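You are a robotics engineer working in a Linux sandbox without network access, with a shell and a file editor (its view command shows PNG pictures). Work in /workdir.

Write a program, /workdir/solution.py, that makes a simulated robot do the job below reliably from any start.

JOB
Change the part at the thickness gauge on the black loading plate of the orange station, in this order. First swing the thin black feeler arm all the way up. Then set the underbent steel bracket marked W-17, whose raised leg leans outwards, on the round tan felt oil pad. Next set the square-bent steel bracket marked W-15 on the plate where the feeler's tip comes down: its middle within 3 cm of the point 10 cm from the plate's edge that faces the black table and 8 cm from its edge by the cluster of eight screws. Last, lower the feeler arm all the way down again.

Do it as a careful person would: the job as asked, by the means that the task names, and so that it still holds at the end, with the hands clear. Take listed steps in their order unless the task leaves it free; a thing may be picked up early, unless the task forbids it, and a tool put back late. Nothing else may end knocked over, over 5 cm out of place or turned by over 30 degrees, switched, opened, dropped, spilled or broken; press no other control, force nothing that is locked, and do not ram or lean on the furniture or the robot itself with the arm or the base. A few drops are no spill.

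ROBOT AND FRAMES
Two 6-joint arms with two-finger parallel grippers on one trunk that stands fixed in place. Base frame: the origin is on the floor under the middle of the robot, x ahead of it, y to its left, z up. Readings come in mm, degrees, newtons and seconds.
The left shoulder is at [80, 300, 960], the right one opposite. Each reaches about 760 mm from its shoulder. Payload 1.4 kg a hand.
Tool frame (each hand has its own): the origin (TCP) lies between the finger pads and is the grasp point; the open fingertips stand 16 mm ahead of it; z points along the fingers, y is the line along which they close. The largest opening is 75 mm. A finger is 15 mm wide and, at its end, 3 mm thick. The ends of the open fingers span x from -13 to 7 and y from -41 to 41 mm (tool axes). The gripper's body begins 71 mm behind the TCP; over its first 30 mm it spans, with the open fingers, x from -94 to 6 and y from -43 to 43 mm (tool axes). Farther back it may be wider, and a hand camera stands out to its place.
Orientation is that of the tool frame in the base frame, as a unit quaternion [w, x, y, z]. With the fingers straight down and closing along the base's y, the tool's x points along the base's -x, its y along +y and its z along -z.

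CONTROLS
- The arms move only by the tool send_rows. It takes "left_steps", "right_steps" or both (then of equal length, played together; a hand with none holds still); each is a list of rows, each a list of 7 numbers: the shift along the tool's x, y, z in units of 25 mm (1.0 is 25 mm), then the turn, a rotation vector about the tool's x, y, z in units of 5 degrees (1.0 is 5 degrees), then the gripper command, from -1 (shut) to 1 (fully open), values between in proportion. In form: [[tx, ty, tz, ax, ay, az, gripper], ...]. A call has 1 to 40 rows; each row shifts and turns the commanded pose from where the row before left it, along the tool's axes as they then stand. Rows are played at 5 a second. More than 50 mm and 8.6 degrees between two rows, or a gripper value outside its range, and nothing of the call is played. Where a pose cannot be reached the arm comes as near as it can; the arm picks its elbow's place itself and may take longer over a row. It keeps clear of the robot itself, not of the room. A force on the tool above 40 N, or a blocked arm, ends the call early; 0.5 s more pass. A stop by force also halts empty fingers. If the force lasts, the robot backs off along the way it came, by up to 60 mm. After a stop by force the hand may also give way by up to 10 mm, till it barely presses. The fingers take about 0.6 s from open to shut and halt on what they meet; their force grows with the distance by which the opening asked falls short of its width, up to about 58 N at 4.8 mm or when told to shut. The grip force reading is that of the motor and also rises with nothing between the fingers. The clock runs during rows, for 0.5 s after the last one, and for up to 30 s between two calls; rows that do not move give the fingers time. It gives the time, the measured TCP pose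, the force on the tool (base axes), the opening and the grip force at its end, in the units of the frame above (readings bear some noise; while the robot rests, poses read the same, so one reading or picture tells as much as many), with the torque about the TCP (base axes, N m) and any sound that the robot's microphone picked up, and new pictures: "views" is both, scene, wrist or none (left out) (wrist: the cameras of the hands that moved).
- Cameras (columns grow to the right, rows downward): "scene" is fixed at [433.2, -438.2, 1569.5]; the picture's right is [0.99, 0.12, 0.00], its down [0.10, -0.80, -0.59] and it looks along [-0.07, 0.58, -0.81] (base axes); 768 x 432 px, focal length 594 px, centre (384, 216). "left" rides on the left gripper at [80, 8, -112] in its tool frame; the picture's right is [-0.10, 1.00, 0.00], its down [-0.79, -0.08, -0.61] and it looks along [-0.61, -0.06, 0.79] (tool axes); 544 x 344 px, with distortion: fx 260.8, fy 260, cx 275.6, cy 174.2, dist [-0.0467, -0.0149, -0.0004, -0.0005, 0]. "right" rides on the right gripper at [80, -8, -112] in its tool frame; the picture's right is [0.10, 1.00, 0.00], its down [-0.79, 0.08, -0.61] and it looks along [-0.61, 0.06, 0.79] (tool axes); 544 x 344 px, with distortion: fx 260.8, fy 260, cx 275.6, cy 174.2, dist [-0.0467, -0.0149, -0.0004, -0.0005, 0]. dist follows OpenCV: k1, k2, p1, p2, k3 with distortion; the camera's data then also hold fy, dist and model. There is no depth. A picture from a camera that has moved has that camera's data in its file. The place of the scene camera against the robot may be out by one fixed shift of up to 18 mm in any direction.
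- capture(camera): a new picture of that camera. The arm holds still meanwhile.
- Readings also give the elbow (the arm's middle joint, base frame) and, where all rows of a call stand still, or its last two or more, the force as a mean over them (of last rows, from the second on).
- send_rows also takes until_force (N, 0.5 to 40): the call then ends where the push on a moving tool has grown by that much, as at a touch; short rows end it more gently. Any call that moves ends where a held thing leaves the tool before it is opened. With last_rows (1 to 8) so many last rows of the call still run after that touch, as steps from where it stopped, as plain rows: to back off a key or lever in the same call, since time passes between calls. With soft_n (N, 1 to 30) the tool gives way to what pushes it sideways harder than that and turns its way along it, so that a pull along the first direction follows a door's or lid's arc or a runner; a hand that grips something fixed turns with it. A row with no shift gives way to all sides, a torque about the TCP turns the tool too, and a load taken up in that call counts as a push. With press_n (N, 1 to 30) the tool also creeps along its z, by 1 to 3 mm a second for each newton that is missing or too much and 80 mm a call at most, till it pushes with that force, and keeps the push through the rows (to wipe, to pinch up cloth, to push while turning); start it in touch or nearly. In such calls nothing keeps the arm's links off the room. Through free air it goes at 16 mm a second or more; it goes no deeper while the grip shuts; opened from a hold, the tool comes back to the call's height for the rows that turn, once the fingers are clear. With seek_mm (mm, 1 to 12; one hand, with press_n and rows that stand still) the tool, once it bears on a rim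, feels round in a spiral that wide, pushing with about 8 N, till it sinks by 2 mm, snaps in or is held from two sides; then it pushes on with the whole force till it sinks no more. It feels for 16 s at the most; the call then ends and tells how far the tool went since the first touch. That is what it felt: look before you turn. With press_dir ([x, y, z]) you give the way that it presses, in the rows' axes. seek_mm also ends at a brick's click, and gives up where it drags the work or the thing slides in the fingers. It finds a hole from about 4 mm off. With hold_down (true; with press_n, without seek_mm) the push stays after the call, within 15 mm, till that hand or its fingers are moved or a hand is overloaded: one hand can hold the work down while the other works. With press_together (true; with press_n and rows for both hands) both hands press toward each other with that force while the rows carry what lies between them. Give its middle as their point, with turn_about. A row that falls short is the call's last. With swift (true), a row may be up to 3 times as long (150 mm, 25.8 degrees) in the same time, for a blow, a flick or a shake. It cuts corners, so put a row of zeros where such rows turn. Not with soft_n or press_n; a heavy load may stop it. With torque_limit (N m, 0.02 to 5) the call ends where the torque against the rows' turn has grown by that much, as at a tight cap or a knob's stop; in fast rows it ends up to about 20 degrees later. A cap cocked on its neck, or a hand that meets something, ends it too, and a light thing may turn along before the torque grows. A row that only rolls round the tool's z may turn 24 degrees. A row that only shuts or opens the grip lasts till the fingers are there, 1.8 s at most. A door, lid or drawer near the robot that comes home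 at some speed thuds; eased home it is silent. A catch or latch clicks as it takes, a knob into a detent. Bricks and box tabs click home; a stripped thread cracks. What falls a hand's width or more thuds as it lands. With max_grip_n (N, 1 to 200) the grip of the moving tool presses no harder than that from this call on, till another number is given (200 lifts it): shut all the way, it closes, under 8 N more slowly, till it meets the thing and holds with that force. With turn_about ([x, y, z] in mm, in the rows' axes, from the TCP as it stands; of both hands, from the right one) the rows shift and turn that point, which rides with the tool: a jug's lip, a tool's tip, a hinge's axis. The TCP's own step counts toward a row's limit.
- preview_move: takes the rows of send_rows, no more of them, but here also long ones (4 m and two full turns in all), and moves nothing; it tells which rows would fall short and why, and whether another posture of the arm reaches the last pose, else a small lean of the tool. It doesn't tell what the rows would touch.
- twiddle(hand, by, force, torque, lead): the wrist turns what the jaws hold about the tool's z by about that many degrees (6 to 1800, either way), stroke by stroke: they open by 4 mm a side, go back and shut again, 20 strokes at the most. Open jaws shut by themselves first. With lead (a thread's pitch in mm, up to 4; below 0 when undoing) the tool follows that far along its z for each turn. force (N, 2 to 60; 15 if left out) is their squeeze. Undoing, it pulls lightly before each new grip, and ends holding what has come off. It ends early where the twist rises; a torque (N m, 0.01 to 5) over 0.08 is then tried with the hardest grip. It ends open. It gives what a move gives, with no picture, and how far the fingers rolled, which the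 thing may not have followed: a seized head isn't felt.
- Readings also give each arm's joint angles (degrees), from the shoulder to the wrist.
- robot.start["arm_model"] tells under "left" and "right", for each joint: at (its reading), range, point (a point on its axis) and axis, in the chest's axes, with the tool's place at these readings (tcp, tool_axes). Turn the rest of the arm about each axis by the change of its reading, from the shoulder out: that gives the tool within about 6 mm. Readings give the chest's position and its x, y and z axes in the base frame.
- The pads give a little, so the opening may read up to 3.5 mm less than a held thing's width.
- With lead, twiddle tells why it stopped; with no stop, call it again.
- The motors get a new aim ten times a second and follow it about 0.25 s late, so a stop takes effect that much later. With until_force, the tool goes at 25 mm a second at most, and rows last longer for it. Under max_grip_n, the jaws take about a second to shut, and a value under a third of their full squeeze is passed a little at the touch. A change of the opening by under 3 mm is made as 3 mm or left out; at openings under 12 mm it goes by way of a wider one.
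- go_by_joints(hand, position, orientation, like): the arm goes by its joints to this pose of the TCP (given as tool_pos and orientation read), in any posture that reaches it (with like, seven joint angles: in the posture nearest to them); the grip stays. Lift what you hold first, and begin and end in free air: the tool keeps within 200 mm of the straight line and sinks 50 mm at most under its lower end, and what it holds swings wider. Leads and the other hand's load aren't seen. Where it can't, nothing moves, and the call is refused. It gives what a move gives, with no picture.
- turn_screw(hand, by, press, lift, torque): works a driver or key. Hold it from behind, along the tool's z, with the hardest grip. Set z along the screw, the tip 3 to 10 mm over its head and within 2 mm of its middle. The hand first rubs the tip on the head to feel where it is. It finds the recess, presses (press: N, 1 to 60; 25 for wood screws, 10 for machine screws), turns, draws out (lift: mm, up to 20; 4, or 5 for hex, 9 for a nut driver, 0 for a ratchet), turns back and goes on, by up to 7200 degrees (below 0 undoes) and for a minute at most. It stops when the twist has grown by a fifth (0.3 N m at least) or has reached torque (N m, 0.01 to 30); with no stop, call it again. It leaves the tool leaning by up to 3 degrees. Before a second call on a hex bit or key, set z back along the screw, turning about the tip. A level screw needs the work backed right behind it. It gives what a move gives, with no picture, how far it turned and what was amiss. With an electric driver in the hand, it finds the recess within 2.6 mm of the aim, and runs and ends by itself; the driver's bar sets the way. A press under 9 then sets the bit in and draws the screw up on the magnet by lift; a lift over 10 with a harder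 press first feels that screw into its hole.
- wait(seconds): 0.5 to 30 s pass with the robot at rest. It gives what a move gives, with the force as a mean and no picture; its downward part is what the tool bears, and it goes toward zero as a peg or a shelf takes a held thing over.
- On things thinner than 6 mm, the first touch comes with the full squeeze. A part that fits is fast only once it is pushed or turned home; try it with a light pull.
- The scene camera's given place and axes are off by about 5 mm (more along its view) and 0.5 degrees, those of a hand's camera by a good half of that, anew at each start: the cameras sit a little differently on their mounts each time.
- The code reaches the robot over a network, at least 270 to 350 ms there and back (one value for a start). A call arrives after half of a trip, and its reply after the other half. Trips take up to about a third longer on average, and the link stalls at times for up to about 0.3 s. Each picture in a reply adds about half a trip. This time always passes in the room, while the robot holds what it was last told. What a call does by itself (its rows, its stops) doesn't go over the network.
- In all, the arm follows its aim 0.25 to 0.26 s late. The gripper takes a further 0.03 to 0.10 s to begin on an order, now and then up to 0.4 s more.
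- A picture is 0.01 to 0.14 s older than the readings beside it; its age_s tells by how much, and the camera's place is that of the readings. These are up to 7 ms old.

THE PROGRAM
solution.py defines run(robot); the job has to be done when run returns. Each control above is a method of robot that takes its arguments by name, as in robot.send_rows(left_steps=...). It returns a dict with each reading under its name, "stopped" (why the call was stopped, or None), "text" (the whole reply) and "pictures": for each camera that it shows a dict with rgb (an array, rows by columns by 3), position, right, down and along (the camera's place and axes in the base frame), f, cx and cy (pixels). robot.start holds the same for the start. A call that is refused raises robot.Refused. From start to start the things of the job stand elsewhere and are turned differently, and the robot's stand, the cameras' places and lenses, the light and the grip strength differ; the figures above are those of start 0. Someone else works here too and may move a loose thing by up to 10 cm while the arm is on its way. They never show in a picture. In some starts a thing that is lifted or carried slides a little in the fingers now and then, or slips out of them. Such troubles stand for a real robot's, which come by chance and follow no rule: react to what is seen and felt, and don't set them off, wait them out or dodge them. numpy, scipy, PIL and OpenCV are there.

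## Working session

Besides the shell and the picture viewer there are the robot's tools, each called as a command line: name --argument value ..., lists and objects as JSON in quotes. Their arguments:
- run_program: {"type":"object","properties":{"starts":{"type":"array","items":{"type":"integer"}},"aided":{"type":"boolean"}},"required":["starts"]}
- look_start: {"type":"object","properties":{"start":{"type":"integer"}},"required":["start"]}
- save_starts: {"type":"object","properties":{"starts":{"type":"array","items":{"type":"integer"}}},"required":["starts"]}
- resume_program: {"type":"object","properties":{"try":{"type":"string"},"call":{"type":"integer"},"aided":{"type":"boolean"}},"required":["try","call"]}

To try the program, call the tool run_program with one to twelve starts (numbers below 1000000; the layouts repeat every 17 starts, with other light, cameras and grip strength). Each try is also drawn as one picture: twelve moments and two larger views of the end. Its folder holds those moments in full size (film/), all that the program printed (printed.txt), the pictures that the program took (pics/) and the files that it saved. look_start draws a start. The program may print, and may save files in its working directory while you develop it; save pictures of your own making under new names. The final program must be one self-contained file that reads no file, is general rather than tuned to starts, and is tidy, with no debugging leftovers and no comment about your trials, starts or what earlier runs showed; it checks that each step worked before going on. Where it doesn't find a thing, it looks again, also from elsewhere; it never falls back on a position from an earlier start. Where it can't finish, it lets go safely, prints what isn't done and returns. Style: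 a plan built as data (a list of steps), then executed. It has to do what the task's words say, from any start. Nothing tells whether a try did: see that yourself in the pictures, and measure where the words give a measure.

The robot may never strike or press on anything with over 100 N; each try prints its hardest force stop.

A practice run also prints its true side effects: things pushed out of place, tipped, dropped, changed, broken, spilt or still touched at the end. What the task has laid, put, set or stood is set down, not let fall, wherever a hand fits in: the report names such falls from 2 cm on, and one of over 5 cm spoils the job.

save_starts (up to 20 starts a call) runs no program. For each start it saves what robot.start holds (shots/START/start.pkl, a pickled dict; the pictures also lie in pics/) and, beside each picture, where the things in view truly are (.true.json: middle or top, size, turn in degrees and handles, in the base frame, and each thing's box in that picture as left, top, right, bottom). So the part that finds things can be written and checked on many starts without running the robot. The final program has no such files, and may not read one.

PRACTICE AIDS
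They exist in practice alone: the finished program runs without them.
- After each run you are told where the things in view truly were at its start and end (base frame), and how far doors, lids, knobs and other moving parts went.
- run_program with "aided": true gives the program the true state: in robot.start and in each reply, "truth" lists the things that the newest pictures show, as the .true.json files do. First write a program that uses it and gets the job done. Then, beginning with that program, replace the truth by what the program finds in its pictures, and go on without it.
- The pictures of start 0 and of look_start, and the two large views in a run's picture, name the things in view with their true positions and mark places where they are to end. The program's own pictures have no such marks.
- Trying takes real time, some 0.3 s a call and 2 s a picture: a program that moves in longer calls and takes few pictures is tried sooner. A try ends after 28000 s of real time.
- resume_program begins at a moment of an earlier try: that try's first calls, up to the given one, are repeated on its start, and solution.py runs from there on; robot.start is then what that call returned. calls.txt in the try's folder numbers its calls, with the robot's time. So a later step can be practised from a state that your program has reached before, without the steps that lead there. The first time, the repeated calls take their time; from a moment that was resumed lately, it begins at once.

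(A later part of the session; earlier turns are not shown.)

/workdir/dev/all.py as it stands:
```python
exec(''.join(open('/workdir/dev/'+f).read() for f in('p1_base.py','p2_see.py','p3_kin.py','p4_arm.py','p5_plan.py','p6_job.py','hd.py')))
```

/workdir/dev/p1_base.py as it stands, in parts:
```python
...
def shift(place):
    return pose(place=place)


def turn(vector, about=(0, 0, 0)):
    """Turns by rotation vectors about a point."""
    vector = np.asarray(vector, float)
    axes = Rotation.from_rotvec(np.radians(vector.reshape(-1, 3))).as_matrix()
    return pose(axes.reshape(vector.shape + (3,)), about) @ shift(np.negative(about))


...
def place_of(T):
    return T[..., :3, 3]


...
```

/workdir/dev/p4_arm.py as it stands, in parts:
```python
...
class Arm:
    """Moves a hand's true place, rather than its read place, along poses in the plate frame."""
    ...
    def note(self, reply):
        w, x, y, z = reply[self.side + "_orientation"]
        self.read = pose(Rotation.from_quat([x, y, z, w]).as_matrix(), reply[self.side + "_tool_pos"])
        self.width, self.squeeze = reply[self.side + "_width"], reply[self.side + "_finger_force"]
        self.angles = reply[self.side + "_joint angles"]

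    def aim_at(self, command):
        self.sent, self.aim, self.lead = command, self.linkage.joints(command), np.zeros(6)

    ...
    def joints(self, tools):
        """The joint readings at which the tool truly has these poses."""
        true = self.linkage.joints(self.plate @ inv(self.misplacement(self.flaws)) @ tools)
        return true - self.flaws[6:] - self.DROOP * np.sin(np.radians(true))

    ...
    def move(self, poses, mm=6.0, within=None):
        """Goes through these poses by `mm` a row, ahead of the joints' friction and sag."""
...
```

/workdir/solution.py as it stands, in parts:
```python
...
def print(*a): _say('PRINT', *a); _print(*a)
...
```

```bash
cd /workdir/dev; cat p5_plan.py
```

```text
# ---------------------------------------------------------------- choosing grips and paths

Hold = namedtuple("Hold", "arm tool grip opening risk")     # grip: the tool in the held thing's frame
Way = namedtuple("Way", "poses risk")
Move = namedtuple("Move", "hold goal risk")
HOPELESS = 2.0      # a risk that is not taken
HOVER = 20.0        # how high a bracket is carried


def solids_of(where, *but):
    """The station and the things where they are, but for the named ones."""
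    return SURROUNDS + TOWER + [solid for name, T in where.items() if name not in but
                                for solid in put(T, SOLIDS[name])]


def way_off(arm, tool, opening, name, where):
    """Where open fingers best draw back to from a thing, and so where they best come from."""
    slants = np.radians(np.arange(-75, 76, 15))
    ways = np.c_[np.sin(slants), 0 * slants, -np.cos(slants)] @ tool[:3, :3].T
    ways = np.concatenate([length * np.r_[ways, unit(ways + 0.3 * Z)] for length in (42, 58)])
    paths = shift(ways[:, None] * np.linspace(0.2, 1, 5)[:, None]) @ tool
    risks = arm.danger(paths, opening, solids_of(where, name, arm.side), put(where[name], SOLIDS[name]))
    risks = risks.max(1) + arm.danger(paths[:, -1], opening, solids_of(where, arm.side)) / 3
    risks += 0.0004 * (58 - ways[:, 2])
    return Way(paths[risks.argmin(), -1:], risks.min())


def route(arm, start, end, opening, solids, load=None):
    """A way between two poses of the tool: as low and as straight as there is room for."""
    def danger(path):
        return (arm.danger(path, opening, solids)
                + (0 if load is None else risk(clearance(solids + PLATE, path, load)))).max()

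    least = danger(np.array([start, end]))
    middles = [shift((place_of(end) - place_of(start)) / 2) @ start @ turn(turn_of(inv(start) @ end) / 2),
               inv(arm.plate) @ arm.linkage.tool((arm.joints(start) + arm.joints(end)) / 2)]
    price = 0.0001 if load is None else 0.0006
    detours = [(price * (rise + norm(aside) / 2 + 20 * kind), rise, shift(aside) @ middle)
               for rise in (0, 20, 45, 80, 130) for aside in [0 * X, *circle(0, 50, 6)[1:]]
               for kind, middle in enumerate(middles)]
    best = Way([end], np.inf)
    for cost, rise, middle in sorted(detours, key=lambda detour: detour[0]):
        if cost + least > 0.9 * best.risk:
            break
        level = min(start[2, 3], end[2, 3]) + rise
        poses = [shift(max(level - T[2, 3], 0) * Z) @ T for T in (start, middle, end)] + [end]
        total = cost + danger(through([start, *poses], 14, 6))
        best = Way(poses, total) if total < best.risk else best
    return best


def visit_risk(arm, tool, opening, name, where):
    """Risk on the empty hand's way between its home and a hold on a thing."""
    off = way_off(arm, tool, opening, name, where)
    return off.risk + route(arm, off.poses[0], arm.home, opening, solids_of(where, arm.side)).risk


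def feeler_move(arms, where, angle):
    """The best hold on the feeler's bar, and the tool's way for swinging it a little past this angle.

    Fingers that lie flat on the bar's sides need not turn with it all the way: it pivots in them.
    """
    along, roll, pivot, pitch, flip = np.r_[
        grid((150, 170, 188), (-45, -30, -15, 15, 30, 45), [0], range(-70, 71, 10), (0, 180)),
        grid((150, 170, 188, 213), [0], (0, 0.4, 0.8), range(-70, 71, 10), (0, 180))].T
    on_knob = along > 200
    spots = np.c_[0 * along, along, np.interp(along, *FEELER_LINE.T[1:]) + 7 * on_knob]
    grips = (shift(spots) @ turn(np.outer(roll, Y)) @ turn(np.outer(pitch, X)) @ frame(X, -Z, 0 * X)
             @ turn(np.outer(flip, Z)) @ shift((4, 0, -2)))
    now = turn_of(where["feeler"])[0]
    swings = np.linspace(0, angle - now + np.sign(angle - now), 6)
    arc = feeler_pose(now + swings)
    ways = arc @ turn(-np.outer(pivot, swings)[..., None] * X, spots[:, None]) @ grips[:, None]
    costs = 0.08 * (roll / 45) ** 2 + 0.01 * (pitch / 45) ** 2 + 0.05 * pivot
    past_knob = clearance(FEELER_KNOB + FEELER_TIP, inv(arc) @ ways, hand_balls("left", 10)).min(1)
    costs += np.where(on_knob, 0.05, risk(past_knob + 6))
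    costs += risk(clearance(FEELER_BAR, grips, hand_balls("left", FEELER_OPEN)) + 7)
    moves = []
    for arm in arms:
        risks = costs + arm.danger(ways, FEELER_OPEN, solids_of(where, "feeler", arm.side)).max(1)
        moves += [Move(Hold(arm, ways[i, 0], grips[i], FEELER_OPEN, risks[i]), ways[i, 1:], risks[i])
                  for i in np.argsort(risks)[:6]]
    best = Move(None, None, np.inf)
    for hold, way, total in sorted(moves, key=lambda move: move.risk):
        if total < min(best.risk, HOPELESS):
            total += sum(visit_risk(hold.arm, tool, FEELER_OPEN, "feeler", {**where, "feeler": T})
                         for tool, T in ((hold.tool, arc[0]), (way[-1], arc[-1]))) / 2
            best = Move(hold, way, total) if total < best.risk else best
    return best


def pinches(name, flip, x):
    """Grips on the two faces of the raised leg, for rows x of five numbers between -1 and 1.

    The fingers may come askew by a turn, which the bracket then follows as they close.
    Gives grips, turns, openings and costs.
    """
    slant, along, depth, twist, lean = (x * (72, 20, 5, 45, 18) + (0, 0, 14, 0, 0)).T
    _, bend, top = PROFILES[name]
    up = unit(top - bend)
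    across = np.cross(up, X)
    grips = (shift(top - np.outer(depth, up) + np.outer(along, X)) @ turn(np.outer(slant, across))
             @ frame(flip * across, -up, 0 * X) @ shift(-FINGER_PAD))
    openings = 24 + 8 * np.round((0.6 * abs(twist) + 0.4 * abs(lean)) / 8)
    costs = (x - (0, 0, 1, 0, 0)) ** 2 @ (0, 0.04, 0.012, 0.1, 0.1)
    return grips, np.outer(twist, Z) + np.outer(lean, X), openings, costs


def spans(name, flip, x):
    """Likewise, grips across the bracket's width, on the two side edges of the raised leg."""
    slant, farther, depth, twist, lean = (x * (72, 5, 7, 18, 10) + (0, 5, 17, 0, 0)).T
    _, bend, top = PROFILES[name]
    grips = (shift(top - np.outer(depth, unit(top - bend))) @ turn(np.outer(twist, unit(top - bend)))
             @ turn(np.outer(slant, X)) @ frame(flip * X, -Z, 0 * X) @ shift(np.outer(farther, Z) - FINGER_PAD))
    costs = 0.3 + (x - (0, 1, 1, 0, 0)) ** 2 @ (0, 0.008, 0.008, 0.08, 0.05)
    return grips, np.outer(lean, Y), np.full(len(x), WIDE_OPEN), costs


def bracket_holds(arms, where, name, rounds=3):
    """Good ways of taking a bracket where it lies: the best for each arm, kind of grip and slant."""
    dice, holds = np.random.default_rng(0), []
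    for arm, kind, flip in itertools.product(arms, (pinches, spans), (1, -1)):
        solids, target = solids_of(where, name, arm.side), put(where[name], SOLIDS[name])
        x = dice.uniform(-1, 1, (500, 5))
        for scatter in 0.4 * 0.6 ** np.arange(rounds):
            grips, skews, openings, risks = kind(name, flip, x)
            tools = where[name] @ turn(skews, place_of(grips)) @ grips
            risks += 0.1 * ramp(180 - tilt_of(tools), 30, 80) ** 2
            for opening in set(openings):
                risks[openings == opening] += arm.danger(tools[openings == opening], opening, solids, target)
            fair = risks < 10
            risks[fair] += risk(clearance(solids, tools[fair] @ inv(grips[fair]), bracket_balls(name)) + 12)
            order = np.flatnonzero(fair)[np.argsort(risks[fair])]
            best = order[np.unique(np.floor(x[order, :2] * (6, 0.9)), axis=0, return_index=True)[1]]
            if not len(best):
                break
            x = np.r_[x[best], np.clip(dice.normal(np.repeat(x[best], 20, 0), scatter), -1, 0.999)]
        holds += [Hold(arm, tools[i], grips[i], openings[i], risks[i]) for i in best if risks[i] < HOPELESS]
    return holds


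def release_opening(hold):
    return WIDE_OPEN if hold.opening == WIDE_OPEN else 22.0


def carry(hold, name, start, goal, where):
    """The tool's way with a bracket, from a pose of the bracket to just above its goal."""
    level = max(start[2, 3], goal[2, 3] + HOVER)
    ends = [shift((level - T[2, 3]) * Z) @ T @ hold.grip for T in (start, goal)]
    load = np.c_[apply(inv(hold.grip), bracket_balls(name)[:, :3]), bracket_balls(name)[:, 3]]
    way = route(hold.arm, *ends, release_opening(hold) - 15, solids_of(where, name, hold.arm.side), load)
    return Way([ends[0], *way.poses], way.risk)


def risk_table(holds, where, name, goals, costs):
    """The risk at the two ends of a bracket's move, for each hold and each goal."""
    costs = costs + risk(clearance(solids_of(where, name), shift(8 * Z) @ goals, bracket_balls(name)) + 6)
    return np.array([hold.risk + costs + hold.arm.danger(goals @ hold.grip, release_opening(hold),
                                                         solids_of(where, name, hold.arm.side))
                     for hold in holds])


def bracket_move(holds, where, name, goals, costs, later=lambda where: 0.0):
    """The best pair of a hold and a goal, counting the risk that it leaves for the later step."""
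    table = risk_table(holds, where, name, goals, costs)
    hunch, left_over, best = table.copy(), {}, Move(None, None, np.inf)
    for _ in range(14 if holds else 0):
        i, j = np.unravel_index(hunch.argmin(), hunch.shape)
        if table[i, j] > min(best.risk, HOPELESS):
            break
        hold, after = holds[i], {**where, name: goals[j]}
        start = hold.tool @ inv(hold.grip)
        taking = 0.0
        if name in where:
            taking = visit_risk(hold.arm, hold.tool, hold.opening, name, where) / 2
            start = shift(HOVER * Z) @ start
        setting = carry(hold, name, start, goals[j], where).risk
        setting += visit_risk(hold.arm, goals[j] @ hold.grip, release_opening(hold), name, after) / 2
        total = table[i, j] + taking + setting
        if total < best.risk:
            if j not in left_over:
                left_over[j] = min(later(after), HOPELESS)
            total += left_over[j]
            best = Move(hold, goals[j], total) if total < best.risk else best
        hunch[i] += taking + setting / 3
        hunch[:, j] += setting / 3 + left_over.get(j, 0) / 2
        hunch[i, j] = np.inf
    return best


def pad_goals(where):
    yaws = np.arange(0, 360, 15)
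    goals = shift(place_of(where["pad"]) + PAD_HEIGHT * Z) @ turn(np.outer(yaws, Z)) @ shift(5 * Y)
    return goals, np.zeros(len(goals))


def leg_room(poses):
    """Room between the raised leg of W-15 and the lowered feeler arm."""
    balls = bracket_balls("W-15")
    return clearance(SOLIDS["feeler"], poses, balls[balls[:, 2] > SHEET])


def gauge_goals(where):
    """Poses of W-15 near the gauge's spot in which its raised leg is out of the feeler's way."""
    offsets = grid(range(-18, 19, 3), range(-18, 19, 3), [0])
    goals = shift(GAUGE_SPOT + offsets)[:, None] @ turn(np.outer(range(0, 360, 10), Z))
    costs = risk(leg_room(goals)) + risk(28 - norm(offsets, axis=1))[:, None]
    fair = np.flatnonzero(costs.min(0) < 0.3)
    return goals[costs.argmin(0)[fair], fair], costs.min(0)[fair]


def outlooks(arm, distances, height):
    """Poses all round the plate from which a hand's camera sees it past the fingers."""
    bearing, far = grid(range(0, 360, 10), distances).T
    tilt = np.degrees(np.arctan2(far, height)) - 21
    return (shift(PLATE_MIDDLE) @ turn(np.outer(bearing, Z)) @ shift(height * Z - np.outer(far, X))
            @ turn(-np.outer(tilt, Y)) @ frame(Y, -Z, 0 * X) @ shift(-place_of(arm.camera)))


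def home_of(arm, other, scene):
    """Where a hand watches the plate, out of the way of the other arm and of the scene camera."""
    tools = outlooks(arm, (300, 350, 400, 480, 560), 320)
    middles, radii = arm.balls(tools, WIDE_OPEN)
    rays = middles - place_of(scene)
    shadows = middles - rays * (middles[..., 2] / np.minimum(rays[..., 2], -1))[..., None]
    in_sight = (distance(PLATE, shadows) - 1.5 * radii).min(1)
    shoulder = apply(inv(arm.plate), [other.linkage.root])[0]
    lane = np.linspace(shoulder, PLATE_MIDDLE, 12)
    in_lane = (norm((middles[:, :, None] - lane)[..., :2], axis=-1).min(-1) - radii).min(1)
    joints = arm.joints(tools)
    costs = (arm.danger(tools, WIDE_OPEN, TOWER) + risk(arm.linkage.margin(joints))
             + risk((distance(TOWER, middles) - radii).min(1) / 3)
             + ramp(in_sight, 40, -80) + ramp(in_lane, 190, 90)
             + norm(place_of(tools) - PLATE_MIDDLE, axis=1) / 400 + abs(joints[:, 5]) / 300)
    return tools[costs.argmin()]
```

```bash
cd /workdir/dev; cat p2_see.py; cat t19.py t20.py tr.sh ed.py; ls /workdir /workdir/runs* | head -60
```

```text
# ---------------------------------------------------------------- seeing

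class View:
    """A picture.  Its camera's pose is `read` in the base frame and `pose` in the plate frame."""

    def __init__(self, picture):
        self.rgb = np.asarray(picture["rgb"], np.float32)
        self.read = self.pose = frame(picture["down"], picture["along"], picture["position"])
        self.focal = np.array([picture["f"], picture.get("fy", picture["f"])], float)
        self.centre = np.array([picture["cx"], picture["cy"]], float) - 0.5
        self.lens = np.array(picture.get("dist", np.zeros(5)), float)
        self.smooth = cv2.GaussianBlur(self.rgb, (0, 0), 0.7)
        self.light = np.log(self.smooth.mean(2) + 12)
        self.depth = np.full(self.light.shape, 1e4, np.float32)
        self.tones = {"steel": np.zeros_like(self.light)}
        self.edge_maps = {}
        self.exact = True

    def pixels(self, local):
        """Where points given in the camera's frame show in the picture."""
        depth = np.maximum(local[..., 2], 1e-2)
        x, y = np.clip(local[..., 0] / depth, -9, 9), np.clip(local[..., 1] / depth, -9, 9)
        k1, k2, p1, p2, k3 = self.lens.tolist()
        (fx, fy), (cx, cy) = self.focal.tolist(), self.centre.tolist()
        r2 = np.minimum(x * x + y * y, 2.2)
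        gain = 1 + r2 * (k1 + r2 * (k2 + r2 * k3)) + 2 * (p1 * y + p2 * x)
        return np.stack([(x * gain + p2 * r2) * fx + cx, (y * gain + p1 * r2) * fy + cy], -1)

    def project(self, points, camera=None):
        return self.pixels(apply(inv(self.pose if camera is None else camera), points))

    @staticmethod
    def sample(image, pixels):
        return cv2.remap(image, np.asarray(pixels, np.float32), None, cv2.INTER_LINEAR)

    def sight(self, local):
        """The pixels of points in the camera's frame, and whether nothing known hides them."""
        pixels = self.pixels(local)
        return pixels, (self.sample(self.depth, pixels) > local[..., 2]) & (local[..., 2] > 20)

    def rings(self, low, high, z=0.0, step=1.0, least=0.55):
        """Places at height z that look like a screw head: a bright ring round a dark socket."""
        x, y = np.meshgrid(np.arange(low[0], high[0], step), np.arange(low[1], high[1], step))
        pixels = self.project(np.stack([x, y, np.full_like(x, z)], -1))
        reach = int(11 / step)
        radius = np.hypot(*np.mgrid[-reach:reach + 1, -reach:reach + 1]) * step
        ring = cv2.GaussianBlur(np.float32((radius > 3) & (radius < 8)), (0, 0), 1.1 / step)
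        flat = self.sample(self.rgb.min(2), pixels)
        score = np.pad(cv2.matchTemplate(flat, ring, cv2.TM_CCOEFF_NORMED), reach)
        head = np.uint8(radius < 8.5)
        whole = cv2.erode(self.sample(np.ones_like(self.light), pixels), head) > 0.9
        i, j = np.nonzero((score == cv2.dilate(score, head)) & (score > least) & whole)

        def summit(a, b, c):
            return step * np.clip((a - c) / np.minimum(2 * (a - 2 * b + c), -1e-6), -1, 1)

        found = np.c_[x[i, j] + summit(score[i, j - 1], score[i, j], score[i, j + 1]),
                      y[i, j] + summit(score[i - 1, j], score[i, j], score[i + 1, j]),
                      np.full(len(i), z)]
        return found[np.argsort(-score[i, j])[:45]]

    def register(self, guess, about, mm, degrees):
        """Sets the camera's pose from the screws, near a guess.  Gives about how many fit."""
        spread = np.repeat([mm, degrees], 3)

        def camera(x):
            return shift(x[:3]) @ turn(x[3:], about) @ guess

        def solve(screws, seen, x):
            def misfit(x):
                return np.r_[(self.project(screws, camera(x)) - seen).ravel() / 0.4, x / spread]
            return least_squares(misfit, x, method="lm").x

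        def tighten(x, seen, tolerances):
            for tolerance in tolerances:
                gaps = norm(self.project(SCREWS, camera(x))[:, None] - seen, axis=2)
                fit = gaps.min(1) < tolerance
                x = solve(SCREWS[fit], seen[gaps.argmin(1)[fit]], x)
            gaps = norm(self.project(SCREWS, camera(x))[:, None] - seen, axis=2).min(1)
            return np.maximum(1 - (gaps / 2) ** 2, 0).sum() - 0.1 * dot(x / spread, x / spread), x

        self.pose = guess
        found = self.rings((-120, 40), (240, 400))
        seen = self.project(found)
        fits = [tighten(solve(SCREWS[i], seen[j], np.zeros(6)), seen, (5, 2.5))
                for i, j in match_screws(found, degrees=15, mm=70, scale=0.2)]
        if not fits:
            return 0
        x = max(fits, key=lambda fit: fit[0])[1]
        self.pose = camera(x)
        found = self.rings((-75, 90), (185, 345), step=0.7, least=0.65)
        count, x = tighten(x, self.project(found) if len(found) > 3 else seen, (3, 1.3))
        self.pose = camera(x)
        return count

    def cover(self, shapes, depth_of):
        """Draws convex shapes, given in the camera's frame, into the depth picture."""
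        depths = np.full_like(self.depth, 1e4)
        for shape in sorted(shapes, key=lambda shape: -depth_of(shape[:, 2])):
            if shape[:, 2].min() > 10:
                outline = cv2.convexHull(np.int32(self.pixels(shape).round()))
                cv2.fillConvexPoly(depths, outline, float(depth_of(shape[:, 2])))
        self.depth = np.minimum(self.depth, depths)

    def corners(self, solids):
        return [apply(inv(self.pose) @ T, grid(*zip(-half, half))) for T, half, _ in solids]

    def behind(self, solids):
        """The same view, with what these solids hide left out as well."""
        view = copy.copy(self)
        view.cover(self.corners(solids), np.min)
        return view

    def prepare(self, balls):
        """Notes what the tower and the robot's balls hide, and what has the tone of steel or felt."""
        discs = [apply(frame(Y, middle, middle), circle(0, radius + 2, 10))
                 for middle, radius in zip(apply(inv(self.pose), balls[:, :3]), balls[:, 3])
                 if middle[2] > radius + 25]
        self.cover(discs + self.corners(TOWER), np.mean)
        bare = self.project(grid(range(-55, 176, 6), range(106, 335, 6), [0]))[None]
        levels = self.sample(self.light, bare)[self.sample(self.depth, bare) > 9e3]
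        black = np.percentile(levels if len(levels) > 20 else self.light, 40)
        hue, strength, _ = cv2.split(cv2.cvtColor(self.smooth / 255, cv2.COLOR_RGB2HSV))
        bright = ramp(self.light - black, 0.25, 0.6)
        felt = bright * ramp(hue, 22, 30) * ramp(hue, 75, 62) * ramp(strength, 0.2, 0.3)
        self.tones = {"steel": np.float32(bright - felt), "felt": np.float32(bright + felt) / 2}

    def edges(self, blur):
        """Blurred edges of the picture, as cosine and sine of twice their direction."""
        blur = round(float(np.clip(blur, 0.9, 8)) * 3) / 3
        if blur not in self.edge_maps:
            gx, gy = [cv2.Sobel(self.light, cv2.CV_32F, i, 1 - i) / 8 for i in (1, 0)]
            thin = cv2.Canny(np.int16(gx * 1e3), np.int16(gy * 1e3), 22, 40, L2gradient=True) > 0
            size = np.hypot(gx, gy) + 1e-6
            weight = thin * ramp(size, 0, 0.09) * 2.5 * blur / size ** 2
            doubled = np.dstack([(gy * gy - gx * gx) * weight, -2 * gx * gy * weight])
            self.edge_maps[blur] = cv2.GaussianBlur(np.float32(doubled), (0, 0), blur)
        return self.edge_maps[blur]

    def rate(self, look, poses, blur):
        """For each pose of a thing: the evidence for it, and the most that there could be."""
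        local = np.float32(inv(self.pose) @ poses)
        count = len(look.edges)
        points = np.float32(np.r_[look.edges, look.spots])
        pixels, shown = self.sight(apply(local, points))
        eye = place_of(inv(local))
        for T, half, _ in look.screens:
            a, b = [np.float32(apply(inv(T), p)) for p in (points, eye[:, None])]
            part = a[:, 2] / (a[:, 2] - b[..., 2] + 1e-6)
            inside = [abs(a[:, k] + part * (b[..., k] - a[:, k])) < half[k] for k in (0, 1)]
            shown &= ~((abs(a[:, 2]) > 2) & (part > 0) & (part < 1) & inside[0] & inside[1])
        way = self.pixels(apply(local, np.float32(look.edges + look.tangents))) - pixels[:, :count]
        dx, dy = way[..., 0], way[..., 1]
        scale = self.focal[0] / max(float(np.median(norm(place_of(local), axis=-1))), 80)
        seen = self.sample(self.edges(blur * scale), pixels[:, :count])
        fit = (seen[..., 0] * (dx * dx - dy * dy) + seen[..., 1] * 2 * dx * dy)
        fit = np.clip(fit / (dx * dx + dy * dy + 1e-6), -0.1, 1.2) - 0.25
        tone = (self.sample(self.tones[look.tone], pixels)[:, count:] - 0.5) * look.weights
        best = np.r_[np.full(count, 0.75), abs(look.weights) / 2]
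        return np.array([dot(np.c_[fit, tone], shown), shown @ best])


def match_screws(found, degrees, mm, scale):
    """The best few ways of pairing found rings with the plate's screws, as index arrays."""
    a, b = [np.complex64(p[:, 0] + 1j * p[:, 1]) for p in (SCREWS, found)]
    i, j = np.nonzero(abs(abs(a[:, None] - a) - 60) < 42)
    k, m = np.nonzero(np.triu(abs(abs(b[:, None] - b) - 62) < 46))
    ratio = (b[m] - b[k]) / (a[j] - a[i])[:, None]
    p, q = np.nonzero((abs(abs(ratio) - 1) < scale) & (abs(np.angle(ratio, deg=True)) <= degrees)
                      & (abs(b[k] - a[i][:, None]) < mm))
    if not len(p):
        return []
    gaps = abs(((a - a[i[p], None]) * ratio[p, q, None] + b[k[q], None])[..., None] - b)
    near, partner = gaps.min(2), gaps.argmin(2)
    ways = []
    for h in np.argsort(abs(b[k[q]] - a[i[p]]) / mm - np.maximum(1 - (near / 7) ** 2, 0).sum(1))[:400]:
        pairs = {(screw, partner[h, screw]) for screw in np.flatnonzero(near[h] < 7)}
        if len(ways) < 6 and all(len(pairs & way) < max(2, len(pairs) / 2) for way in ways):
            ways.append(pairs)
    return [np.array(sorted(way)).T for way in ways]


def find_plate(view):
    """The number of screws that one picture shows, and the plate frame in the base frame."""
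    view.pose = view.read
    found = view.rings((100, -750), (950, 750), PLATE_HEIGHT, least=0.65)
    results = [(0, None)]
    for i, j in match_screws(found, degrees=180, mm=np.inf, scale=0.08)[:3]:
        a, b = SCREWS[i] - SCREWS[i].mean(0), found[j] - found[j].mean(0)
        yaw = np.degrees(np.arctan2(np.cross(a, b)[:, 2].sum(), np.sum(a * b)))
        plate = shift(found[j].mean(0)) @ turn(yaw * Z) @ shift(-SCREWS[i].mean(0))
        guess = inv(plate) @ view.read
        results.append((view.register(guess, place_of(guess), 15, 1.5), plate))
    return max(results, key=lambda result: result[0])


class Sighting(namedtuple("Sighting", "pose evidence possible")):
    @property
    def quality(self):
        return self.evidence / (self.possible + 8)


def rate(views, look, poses, blur):
    return np.concatenate([sum(view.rate(look, poses[i:i + 2000], blur) for view in views)
                           for i in range(0, len(poses), 2000)], 1)


def refine(views, look, pose_of, spread, blurs=(2.5, 1.8, 1.2, 1.2, 1.0, 1.0, 1.0)):
    """The best fit among the poses pose_of(x), for x within about `spread` of zero."""
    spread = np.array(spread, float)
    dice = np.random.default_rng(0)
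    middle, scatter = np.zeros(len(spread)), np.eye(len(spread))
    for blur in blurs:
        tries = np.r_[[middle], dice.multivariate_normal(middle, scatter, 90 * len(spread))]
        merit = rate(views, look, pose_of(tries * spread), blur)[0] - 0.2 * dot(tries, tries)
        best = tries[np.argsort(-merit)[:6 * len(spread)]]
        middle, scatter = best.mean(0), 1.5 * np.atleast_2d(np.cov(best.T)) + 0.1 * scatter
    found = pose_of(middle[None] * spread)
    return Sighting(found[0], *rate(views, look, found, 1.2)[:, 0])


def sliding(T):
    """Poses near T on the same level, by x, y and yaw."""
    return lambda x: shift(x * (1, 1, 0)) @ turn(x * Z, place_of(T)) @ T


def tumbling(T):
    return lambda x: shift(x[:, :3]) @ turn(x[:, 3:], place_of(T)) @ T


def search(views, name, rest=np.eye(4), places=grid(range(-70, 191, 5), range(90, 351, 5), [0]), keep=5):
    """The likeliest poses of a thing that lies as `rest` says, at any of these places."""
    look = LOOKS[name]
    patch = apply(rest, look.spots[look.weights == 1]).mean(0)
    probes = places[:, None] + circle(patch * Z, 17, 12)[1:]
    tone = shown = 0
    for view in views:
        pixels, free = view.sight(apply(inv(view.pose), probes))
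        tone, shown = tone + dot(view.sample(view.tones[look.tone], pixels), free), shown + free.sum(1)
    places = places[np.argsort(-(tone + 2) / (shown + 3))[:1100]]
    yaws = np.arange(0, 360, 360 if name == "pad" else 10)
    poses = shift(places)[:, None] @ turn(np.outer(yaws, Z)) @ shift(-patch * (1, 1, 0)) @ rest
    poses = poses.reshape(-1, 4, 4)
    merit = rate(views, look, poses, 2.8)[0]
    marks = apply(poses, [20 * Y, -20 * Y])
    sightings = []
    for _ in range(keep):
        best = merit.argmax()
        sightings.append(refine(views, look, sliding(poses[best]), (2.5, 2.5, 4)))
        merit[norm(marks - marks[best], axis=-1).max(1) < 22] = -np.inf
    return sorted(sightings, key=lambda sighting: -sighting.evidence)

exec(open('all.py').read())
for s in pickle.load(open(f'../runs/{sys.argv[1]}/sends.pkl','rb')):
    if int(sys.argv[2])<=s['n']<=int(sys.argv[3]):
        lk=ARMS[s['side']].linkage;print(s['n'],'sent',lk.joints(s['sent']),'read',lk.joints(s['read']),place_of(s['sent']-s['read']),'out',norm(place_of(lk.tool(lk.joints(s['sent']))-s['sent'])).round(1))
exec(open('all.py').read())
import glob
np.set_printoptions(precision=2)
rows=[];KK=[]
for f in sorted(glob.glob('../runs/00[56]*/sends.pkl')):
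  S=pickle.load(open(f,'rb'))
  for h in SIDES:
    lk=ARMS[h].linkage;prev=None;R=[]
    for s in S:
        if s['side']!=h: continue
        q=lk.joints(s['read']);c=lk.joints(s['sent']);lag=c-q
        if abs(lag).max()>3 and not s['touched']: break
        Ts=lk.tool(q+np.eye(7,6));J=np.c_[place_of(Ts[:6]-Ts[6])/1000/np.radians(1),turn_of(Ts[:6]@inv(Ts[6]))]
        tau=-J@np.r_[s[h+'_contact_force'],s[h+'_ft_torque']]
        if abs(lag).max()<2.5 and q[2]>40: KK.append((tau,lag))
        if prev is not None and not np.allclose(s['aim'],prev) and (not s['touched'] or s['load']):
            d=np.where(abs(s['lead'])>0.98*Arm.FRICTION,np.sign(s['lead']),0)*(abs(s['aim']-prev)>2)
            R.append((lag,d,J[:,2],np.full(6,s['load']),q))
        prev=s['aim']
    R=np.array(R)
    if len(R)>6:
        rows.append(R);F=R[R[:,3,0]==0]
        m=lambda sg:np.array([np.median(F[F[:,1,j]==sg,0,j]) if (F[:,1,j]==sg).any() else 0 for j in range(6)])
        print(f[8:-10],h[0],'+',m(1),'-',m(-1))
KK=np.array(KK);print('K',(KK[:,0]*KK[:,1]).sum(0)/(KK[:,1]**2).sum(0)*57.3)
R=np.concatenate(rows)
for j in range(6):
    r=R[R[:,1,j]!=0];A=np.c_[np.ones(len(r)),r[:,1,j],r[:,2,j],r[:,1,j]*abs(r[:,2,j]),r[:,2,j]*r[:,3,j]];x=np.linalg.lstsq(A,r[:,0,j],rcond=1e-3)[0]
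    print(j,len(r),'const,dir,lever,dir*lever,load*lever',x,'res',np.std(A@x-r[:,0,j]).round(2),'K',3283/1000/x[4] if x[4] else 0)
# tr.sh run from to : compact trace between call numbers
awk -v a=$2 -v b=$3 '{ if (match($0,/#[0-9]+/)) n=substr($0,RSTART+1,RLENGTH-1)+0; if (n>=a && n<=b) print }' /workdir/runs/$1/trace.txt | sed -E 's/ +/ /g; s/\[ /[/g; s/ t[0-9]+\.[0-9] F/ F/; s/send //' | cut -c1-${4:-260}
def sub(f,*pairs):
    s=open('/workdir/dev/'+f).read()
    for a,b in zip(pairs[::2],pairs[1::2]):
        assert s.count(a)==1,(f,s.count(a),a)
        s=s.replace(a,b)
    open('/workdir/dev/'+f,'w').write(s)
/workdir:
dev
pics
runs
shots
solution.py
start0

/workdir/runs:
002_start3
003_start7
003_start8
004_start1
004_start10
004_start14
004_start7
005_start0
005_start10
005_start16
005_start2
005_start3
005_start31
006_start10
006_start16
006_start4
006_start5
006_start6
006_start9
```

```bash
cd /workdir/dev; cat all.py; bash tr.sh 006_start16 0 75 220 | head -120; cat ../runs/006_start16/printed.txt | tail -20
```

```text
exec(''.join(open('/workdir/dev/'+f).read() for f in('p1_base.py','p2_see.py','p3_kin.py','p4_arm.py','p5_plan.py','p6_job.py','hd.py')))
 #1 l n6 F[-4.3, -0.5, -2.8] w74.9 g0.2 
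 move l to [394 300 1002] miss [-0.6 0.1 -0.7] [0 0.3 0 ] q[-0 25 55 101 0 0] 
 #2 r n6 F[-4.2, -0.4, -1.0] w74.9 g0.0 
 move r to [397 -303 998] miss [0.1 -0.4 0.9] [-0.1 -0.1 0 ] q[-0 25 56 99 -0 -0] 
 #4 l n13 F[1.4, -1.6, 1.8] w74.9 g0.0 
 move l to [51 405 247] miss [0.2 1.1 0.6] [-0.3 0.1 -0 ] q[4 -29 97 90 -2 4] 
 #7 r n23 F[-1.5, -2.9, -2.9] w74.9 g0.0 
 move r to [-240 402 275] miss [1 1.5 -3.1] [0.2 0.7 0.1] q[62 -0 73 72 -1 2] 
 #9 fix l n18.7 jump [-1.5 -3.3 7.3] 4.2 rest 0.0
 #10 fix r n17.9 jump [-2.7 -1 2.3] 1.9 rest 0.0
 #11 LOCATE feeler -0.5 q0.21/292 [true -0.0] | pad [143 296 0] y0 t0 q0.65/166 [true [145 296] z0 y-171 t0] | W-17 [41 239 0] y171 t0 q0.53/195 [true [42 239] z0 y171 t0] | W-15 [104 126 0] y27 t0 q0.32/150 [true [104 1
PRINT Step: swing the feeler arm all the way up
TAKE feeler left risk 0.39 open 36 tilt 40 skew [-0 0 0] at [0 174 30] cpu 6
 #12 l n17 F[-1.3, 2.0, -0.3] w36.0 g0.0 
 move l to [6 190 105] miss [0 1.6 -2.5] [0.4 0.1 0.1] q[-7 7 108 30 5 -3] 
 #13 fix l n10.8 jump [0.4 0 -1.4] 0.3 rest 0.1
 #14 l n6 F[-3.2, 1.6, -0.6] w36.0 g0.0 
 move l to [0 160 84] miss [-0.3 1 -2.5] [0.7 0.1 0.1] q[-8 14 105 23 5 -2] 
 #15 fix l n7.9 jump [0.1 0.1 -0 ] 0.1 rest 0.1
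 moved False
 #18 l n12 F[0.5, 0.9, 1.3] w36.0 g0.1 
 #19 l n2 F[-2.6, 0.9, 1.3] w36.0 g0.0 
 #20 l n2 F[-1.1, 0.6, -0.6] w36.0 g0.0 
 move l to [0 175 28] miss [-0.1 -0.7 -0.2] [0.4 -0.1 0 ] q[-8 19 114 9 5 -3] [true -0.0]
 #21 l n3 F[-2.8, 0.3, 0.3] w10.1 g21.5 
 #22 l n21 F[-3.2, 0.0, -2.2] w10.1 g20.8 
 #23 l n2 F[4.5, 0.0, -2.1] w10.1 g21.1 
 #24 l n2 F[2.7, -0.3, -1.7] w10.1 g21.2 
 #25 l n2 F[-6.5, 2.0, 1.6] w10.1 g21.1 
 move l to [0 90 127] miss [0 1.9 4.8] [3.5 0.3 0 ] q[-6 51 29 87 2 -2] [true 39.5]
 #26 l n3 F[-2.0, -1.1, -0.3] w36.0 g0.0 
 #27 l n10 F[5.8, 0.1, 0.5] w36.0 g0.0 
 move l to [-0 137 135] miss [2.9 27.9 -29.1] [-0.2 0.4 -0.2] q[-6 36 53 78 2 -3] 
 #28 l n19 F[0.4, -2.2, -2.0] w36.0 g0.2 
 move l to [51 405 247] miss [4.2 29.3 -29.8] [-0.8 -0.1 -0.1] q[3 -28 97 91 -0 6] 
 #29 fix l n17.9 jump [0.5 -0.3 0 ] 0.2 rest 0.1
 #31 LOCATE feeler 39.5 q0.26/267 [true 39.7] | pad [143 296 0] y-3 t0 q0.66/166 [true [145 296] z0 y-171 t0] | W-17 [42 239 0] y172 t0 q0.53/217 [true [42 239] z0 y171 t0] | W-15 [102 127 0] y27 t0 q0.30/105 [true [104 
PRINT Step: set W-17 on the oil pad
TAKE W-17 left risk 0.28 open 56 tilt 55 skew [9 -0 -44] at [8 31 28] cpu 15
 #32 l n16 F[-0.2, 2.4, 1.5] w55.9 g0.1 
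 move l to [9 251 103] miss [47.6 196.6 72.5] [12.5 25.7 -23.9] q[-24 12 104 53 47 -36] 
 #33 fix l n12.7 jump [1.1 0.4 0.9] 0.5 rest 0.5
 #34 l n30 F[1.4, -2.8, -1.7] w55.9 g0.1 
PRINT Trouble: the left hand is held back by 334 mm
 #35 l n18 F[0.4, -2.2, -2.4] w55.9 g0.1 
 move l to [51 405 247] miss [74.3 102.4 -54.9] [5 5.5 -6.8] q[2 -28 97 92 -0 6] 
 #36 fix l n15.7 jump [-0.7 -1.1 -1.1] 0.8 rest 0.4
 #38 LOCATE feeler 39.5 q0.25/267 [true 39.7] | pad [143 297 0] y-5 t0 q0.64/153 [true [145 296] z0 y-171 t0] | W-17 [42 239 0] y172 t0 q0.53/217 [true [42 239] z0 y171 t0] | W-15 [102 127 0] y29 t0 q0.29/121 [true [104 
PRINT Step: set W-17 on the oil pad
TAKE W-17 left risk 0.28 open 56 tilt 55 skew [9 -0 -44] at [8 31 28] cpu 22
 #39 l n22 F[1.7, -1.2, 0.5] w55.9 g0.2 
 move l to [17 253 93] miss [117 258.8 94.7] [18.9 34.6 -32.7] q[-23 12 106 50 47 -35] 
 #40 fix l n13.9 jump [0.8 -0.7 -0 ] 0.2 rest 0.6
 #41 l n39 F[1.0, -1.3, -1.1] w55.9 g0.0 
PRINT Trouble: the left hand is held back by 343 mm
 #42 l n18 F[1.1, -3.1, -2.3] w55.9 g0.1 
 move l to [51 405 247] miss [87.5 108.8 -62.7] [5.7 7.7 -8 ] q[2 -28 97 92 -0 5] 
 #43 fix l n13.7 jump [0.9 0.8 1.3] 0.2 rest 0.5
 #45 LOCATE feeler 39.4 q0.26/266 [true 39.7] | pad [143 296 0] y3 t0 q0.67/146 [true [145 296] z0 y-171 t0] | W-17 [42 239 0] y172 t0 q0.51/217 [true [42 239] z0 y171 t0] | W-15 [103 127 0] y28 t0 q0.30/122 [true [104 1
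PRINT Step: set W-17 on the oil pad
TAKE W-17 left risk 0.28 open 56 tilt 55 skew [9 0 -44] at [8 31 28] cpu 30
 #46 l n23 F[-1.8, 2.8, 0.4] w55.9 g0.1 
 move l to [19 254 93] miss [171.4 318.1 0.9] [21.6 35.2 -32.6] q[-22 11 107 50 47 -34] 
 #47 fix l n5.0 jump [-0.2 0.4 -0.7] 0.2 rest 0.5
 #48 l n40 F[1.1, -8.0, 1.3] w55.9 g0.1 
 #49 l n5 F[-0.5, 3.8, -0.2] w55.9 g0.1 
PRINT Trouble: the left hand is held back by 567 mm
 #50 l n39 F[-0.1, -5.5, 1.1] w55.9 g0.0 
 move l to [51 405 247] miss [308.2 297.4 -221.3] [22.2 31.8 -27.8] q[2 -28 97 91 -0 6] 
 #51 only 0.0 screws
 #53 LOCATE feeler 39.5 q0.23/170 [true 39.7] | pad [143 296 0] y-1 t0 q0.66/111 [true [145 296] z0 y-171 t0] | W-17 [42 239 0] y172 t0 q0.58/144 [true [42 239] z0 y171 t0] | W-15 [103 126 0] y26 t0 q0.36/76 [true [104 1
PRINT Step: set W-17 on the oil pad
TAKE W-17 left risk 0.28 open 56 tilt 55 skew [9 -0 -44] at [8 31 28] cpu 37
 #54 l n40 F[-0.3, -0.2, 0.2] w55.9 g0.0 
 #55 l n4 F[-0.7, 5.0, -0.1] w55.9 g0.0 
 move l to [30 252 72] miss [297.3 431.6 -23.9] [32.2 58.1 -48.5] q[-21 14 110 44 47 -33] 
 #56 only 0.0 screws
 #57 l n40 F[0.4, -5.8, 0.6] w55.9 g0.2 
 #58 l n23 F[-0.3, 1.7, 1.0] w55.9 g0.0 
PRINT Trouble: the left hand is held back by 405 mm
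 #59 l n25 F[0.9, -4.2, -1.3] w55.9 g0.1 
 move l to [51 405 247] miss [257.1 246.1 -143.7] [12.5 22.1 -17.9] q[2 -28 97 91 -0 6] 
 #60 fix l n2.9 jump [2 -0.1 0.3] 0.2 rest 1.5
 #62 LOCATE feeler 39.5 q0.17/194 [true 39.7] | pad [143 297 0] y-3 t0 q0.53/94 [true [145 296] z0 y-171 t0] | W-17 [41 239 0] y172 t0 q0.51/202 [true [42 239] z0 y171 t0] | W-15 [131 293 19] y74 t0 q-0.02/158 [true [104
 #63 l n30 F[0.7, -3.6, -0.7] w55.9 g0.0 
 move l to [55 339 243] miss [279 334.7 -167.7] [5 26.7 -17.6] q[2 -6 82 94 0 5] 
 #64 only 0.0 screws
 #67 l n34 F[0.8, -4.3, 0.1] w55.9 g0.0 
 move l to [51 405 247] miss [292.5 282.4 -187 ] [14.7 26.4 -20.6] q[2 -28 97 91 -0 6] 
 #67 LOCATE feeler 39.5 q0.21/364 [true 39.7] | pad [143 296 0] y-1 t0 q0.61/278 [true [145 296] z0 y-171 t0] | W-17 [42 239 0] y172 t0 q0.55/361 [true [42 239] z0 y171 t0] | W-15 [103 126 0] y26 t0 q0.25/195 [true [104 
 #68 r n13 F[1.2, 1.4, 0.4] w74.9 g0.0 
 move r to [-34 285 234] miss [-106.5 58.6 -67.6] [-0.1 0 0.1] q[61 56 10 102 0 -0] 
 #69 only -2.2 screws
 #70 fix r n14.9 jump [-0.4 -0.5 -0 ] 0.4 rest 0.0
 #72 r n11 F[2.9, 3.5, 2.4] w74.9 g0.0 
 move r to [-240 402 275] miss [0.9 1.4 0.9] [-0.2 -0.1 0.3] q[62 -0 74 71 -0 0] 
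 #72 LOCATE feeler 39.5 q0.20/488 [true 39.7] | pad [143 296 0] y-1 t0 q0.64/378 [true [145 296] z0 y-171 t0] | W-17 [42 239 0] y172 t0 q0.57/506 [true [42 239] z0 y171 t0] | W-15 [102 127 0] y27 t0 q0.30/279 [true [104 
PRINT Step: set W-17 on the oil pad
TAKE W-17 left risk 0.28 open 56 tilt 55 skew [9 -0 -44] at [8 31 28] cpu 63
 #73 l n40 F[0.6, -3.7, 0.9] w55.9 g0.0 
 #74 l n2 F[-1.7, 4.7, -0.5] w55.9 g0.1 
 move l to [19 238 75] miss [318.4 447.3 -15.6] [27.9 57.5 -48.3] q[-23 18 104 48 50 -37] 
 #75 only 2.0 screws
Step: swing the feeler arm all the way up
Step: set W-17 on the oil pad
Trouble: the left hand is held back by 334 mm
Step: set W-17 on the oil pad
Trouble: the left hand is held back by 343 mm
Step: set W-17 on the oil pad
Trouble: the left hand is held back by 567 mm
Step: set W-17 on the oil pad
Trouble: the left hand is held back by 405 mm
Step: set W-17 on the oil pad
Trouble: the left hand is held back by 391 mm
Not done: set W-17 on the oil pad; set W-15 under the feeler; lower the feeler arm all the way
```

```bash
cd /workdir/dev; python3 t20.py | tail -32; head -c 1500 ../runs/006_start16/calls.txt
```

```text
005_start0 r + [ 0.28  0.71 -0.16  0.66  0.52  0.37] - [-0.14 -0.11 -1.24 -0.21 -0.19 -0.47]
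005_start10 l + [ 0.09  0.92  0.41 -0.08  0.67  0.7 ] - [-0.18 -0.12 -0.18 -1.16  0.01  0.08]
005_start16 l + [0.62 0.65 0.4  0.05 0.26 0.82] - [-0.15 -0.27 -0.43 -1.06 -0.56 -0.25]
005_start2 l + [0.29 0.69 0.27 0.53 0.18 0.57] - [-0.16 -0.41 -0.55 -0.14 -0.54 -0.25]
005_start2 r + [0.32 0.63 0.33 0.23 0.   0.47] - [ 0.   -0.45 -0.54 -0.25 -0.23 -0.26]
005_start3 l + [0.49 0.64 0.3  0.45 0.34 0.35] - [-0.25 -0.44 -0.4  -0.37 -0.43 -0.24]
005_start3 r + [0.34 0.92 0.39 0.4  0.35 0.28] - [-0.2  -0.51 -0.76 -0.6  -0.54 -0.04]
005_start31 l + [0.33 0.37 0.39 0.44 0.25 0.51] - [-0.27 -0.59 -0.72 -0.51 -0.41 -0.32]
006_start10 l + [-0.03  0.45  0.48  0.2   0.75  0.12] - [-0.43 -0.23 -0.57 -0.41 -0.31 -0.6 ]
006_start4 l + [0.18 0.6  0.47 0.6  0.46 0.21] - [-0.18 -0.46 -0.7  -0.48 -0.27 -0.56]
006_start5 l + [0.2  0.66 0.45 0.94 0.45 0.41] - [-0.19 -0.58 -0.42 -0.4  -0.44 -0.62]
006_start5 r + [0.21 0.6  0.36 0.42 0.45 0.31] - [-0.15 -0.71 -0.3  -0.29 -0.21 -0.41]
006_start6 l + [ 0.    0.74 -0.01  0.19  0.52  0.25] - [-0.32 -0.37 -0.27 -0.19 -0.41 -0.38]
006_start6 r + [0.17 0.45 0.4  0.07 0.35 0.13] - [-0.34 -0.6  -0.39 -0.44 -0.26 -0.43]
006_start9 l + [0.34 0.71 0.43 0.29 0.54 0.26] - [-0.38 -0.47 -0.84 -0.57 -0.44 -0.33]
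006_start9 r + [0.48 0.46 0.7  0.39 0.27 0.4 ] - [-0.1  -0.55 -0.52 -0.43 -0.43  0.12]
K [59.12 34.31 75.09 11.59  3.08  5.59]
0 134 const,dir,lever,dir*lever,load*lever [ 0.02  0.25 -0.    0.    0.  ] res 0.26 K 9999617431401174.0
1 226 const,dir,lever,dir*lever,load*lever [0.36 0.11 0.88 1.33 0.59] res 0.28 K 5.559900957590418
2 215 const,dir,lever,dir*lever,load*lever [-0.13 -0.06 -0.04  1.47  0.44] res 0.46 K 7.474176514463631
3 236 const,dir,lever,dir*lever,load*lever [-0.14  0.42 -0.25  0.21  3.83] res 0.45 K 0.8560677723647508
4 164 const,dir,lever,dir*lever,load*lever [ 0.03  0.38  1.97 -1.13  3.46] res 0.25 K 0.9497151005591102
5 181 const,dir,lever,dir*lever,load*lever [-0.01  0.32  5.77  1.64  1.65] res 0.29 K 1.9860404091473662
1 1.9 s send_rows
2 4.0 s send_rows
3 4.9 s capture
4 8.6 s send_rows
5 9.0 s capture
6 9.7 s capture
7 15.4 s send_rows
8 15.7 s capture
9 16.4 s capture
10 17.1 s capture
11 17.8 s capture
12 26.6 s send_rows
13 27.0 s capture
14 29.3 s send_rows
15 29.7 s capture
16 30.3 s capture
17 31.0 s capture
18 34.7 s send_rows
19 36.0 s send_rows
20 37.3 s send_rows
21 40.6 s send_rows
22 45.6 s send_rows
23 46.9 s send_rows
24 48.0 s send_rows
25 49.0 s send_rows
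26 50.7 s send_rows
27 53.6 s send_rows
28 58.3 s send_rows
29 58.7 s capture
30 59.3 s capture
31 60.0 s capture
32 69.2 s send_rows
33 69.6 s capture
34 71.3 s send_rows
35 72.4 s send_rows
36 72.8 s capture
37 73.4 s capture
38 74.1 s capture
39 82.7 s send_rows
40 83.1 s capture
41 84.6 s send_rows
42 85.6 s send_rows
43 86.0 s capture
44 86.6 s capture
45 87.2 s capture
46 97.5 s send_rows
47 97.8 s capture
48 100.2 s send_rows
49 102.0 s send_rows
50 103.3 s send_rows
51 103.7 s capture
52 104.2 s capture
53 104.9 s capture
54 112.3 s send_rows
55 113.9 s send_rows
56 114.3 s capture
57 115.8 s send_rows
58 121.3 s send_rows
59 123.0 s send_rows
60 123.4 s capture
61 124.1 s capture
62 124.8 s capture
63 130.8 s send_rows
64 131.2 s capture
65 131.7 s capture
66 132.4 s capture
67 133.8 s send_rows
68 144.6 s send_rows
69 145.0 s capture
70 145.6 s capture
71 146.3 s capture
72 149.6 s send_rows
73 164.3 s send_rows
74 165.6 s send_rows
75 165.9 s capture
76 167.2 s send_rows
77 172.7 s send_rows
78 174.4 s send_row
```

```bash
cd /workdir/dev; cat > probe.py <<'E'

np.set_printoptions(suppress=True, precision=2, linewidth=200)
def run(robot):
    arm = Arm(robot, 'left'); arm.DROOP = np.zeros(6)
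    lk = arm.linkage
    def st(tag): print(tag, 'sent', lk.joints(arm.sent), 'lag', lk.joints(arm.sent) - lk.joints(arm.read), place_of(arm.sent - arm.read))
    arm.move([shift(200 * Z) @ arm.tool], mm=25); st('up')
    r = robot.preview_move(left_steps=[[0, 0, 0, 0, 0, 0, 1]]); print('PREVIEW0', {k: v for k, v in r.items() if k != 'pictures'})
    r = robot.preview_move(left_steps=[[-8, 0, 0, 0, 0, 0, 1], [-8, 0, 0, 0, 0, 0, 1]]); print('PREVIEW1', r['text'])
    home = arm.sent.copy(); ang = arm.angles
    r = robot.send_rows(left_steps=[[-1, 0, 0, 0, 0, 0, 1]] * 12); print('FAR', r['stopped'], r['text'], list(r))
    arm.note(r); print(lk.joints(arm.read))
    x, y, z, w = Rotation.from_matrix(home[:3, :3]).as_quat()
    for k in range(2):
        r = robot.go_by_joints(hand='left', position=place_of(home).tolist(), orientation=[w, x, y, z], like=ang); print('GO', r['stopped'], r['text'])
        arm.note(r); arm.aim_at(home); st('after go')
    for k in range(2):
        arm.move([shift((-60, 60, 50)) @ arm.tool @ turn((15, 15, 15))], mm=25); st('a')
        arm.move([home], mm=25); st('b')
    r = robot.go_by_joints(hand='left', position=place_of(home).tolist(), orientation=[w, x, y, z], like=ang); print('GO', r['t'])
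    arm.note(r); arm.aim_at(home); st('after go')
    for k in range(2):
        arm.move([shift((-60, 60, 50)) @ arm.tool @ turn((15, 15, 15))], mm=25); st('a')
        arm.move([home], mm=25); st('b')
E
cat p1_base.py p2_see.py p3_kin.py p4_arm.py probe.py > ../solution.py
```

```text
(no output)
```

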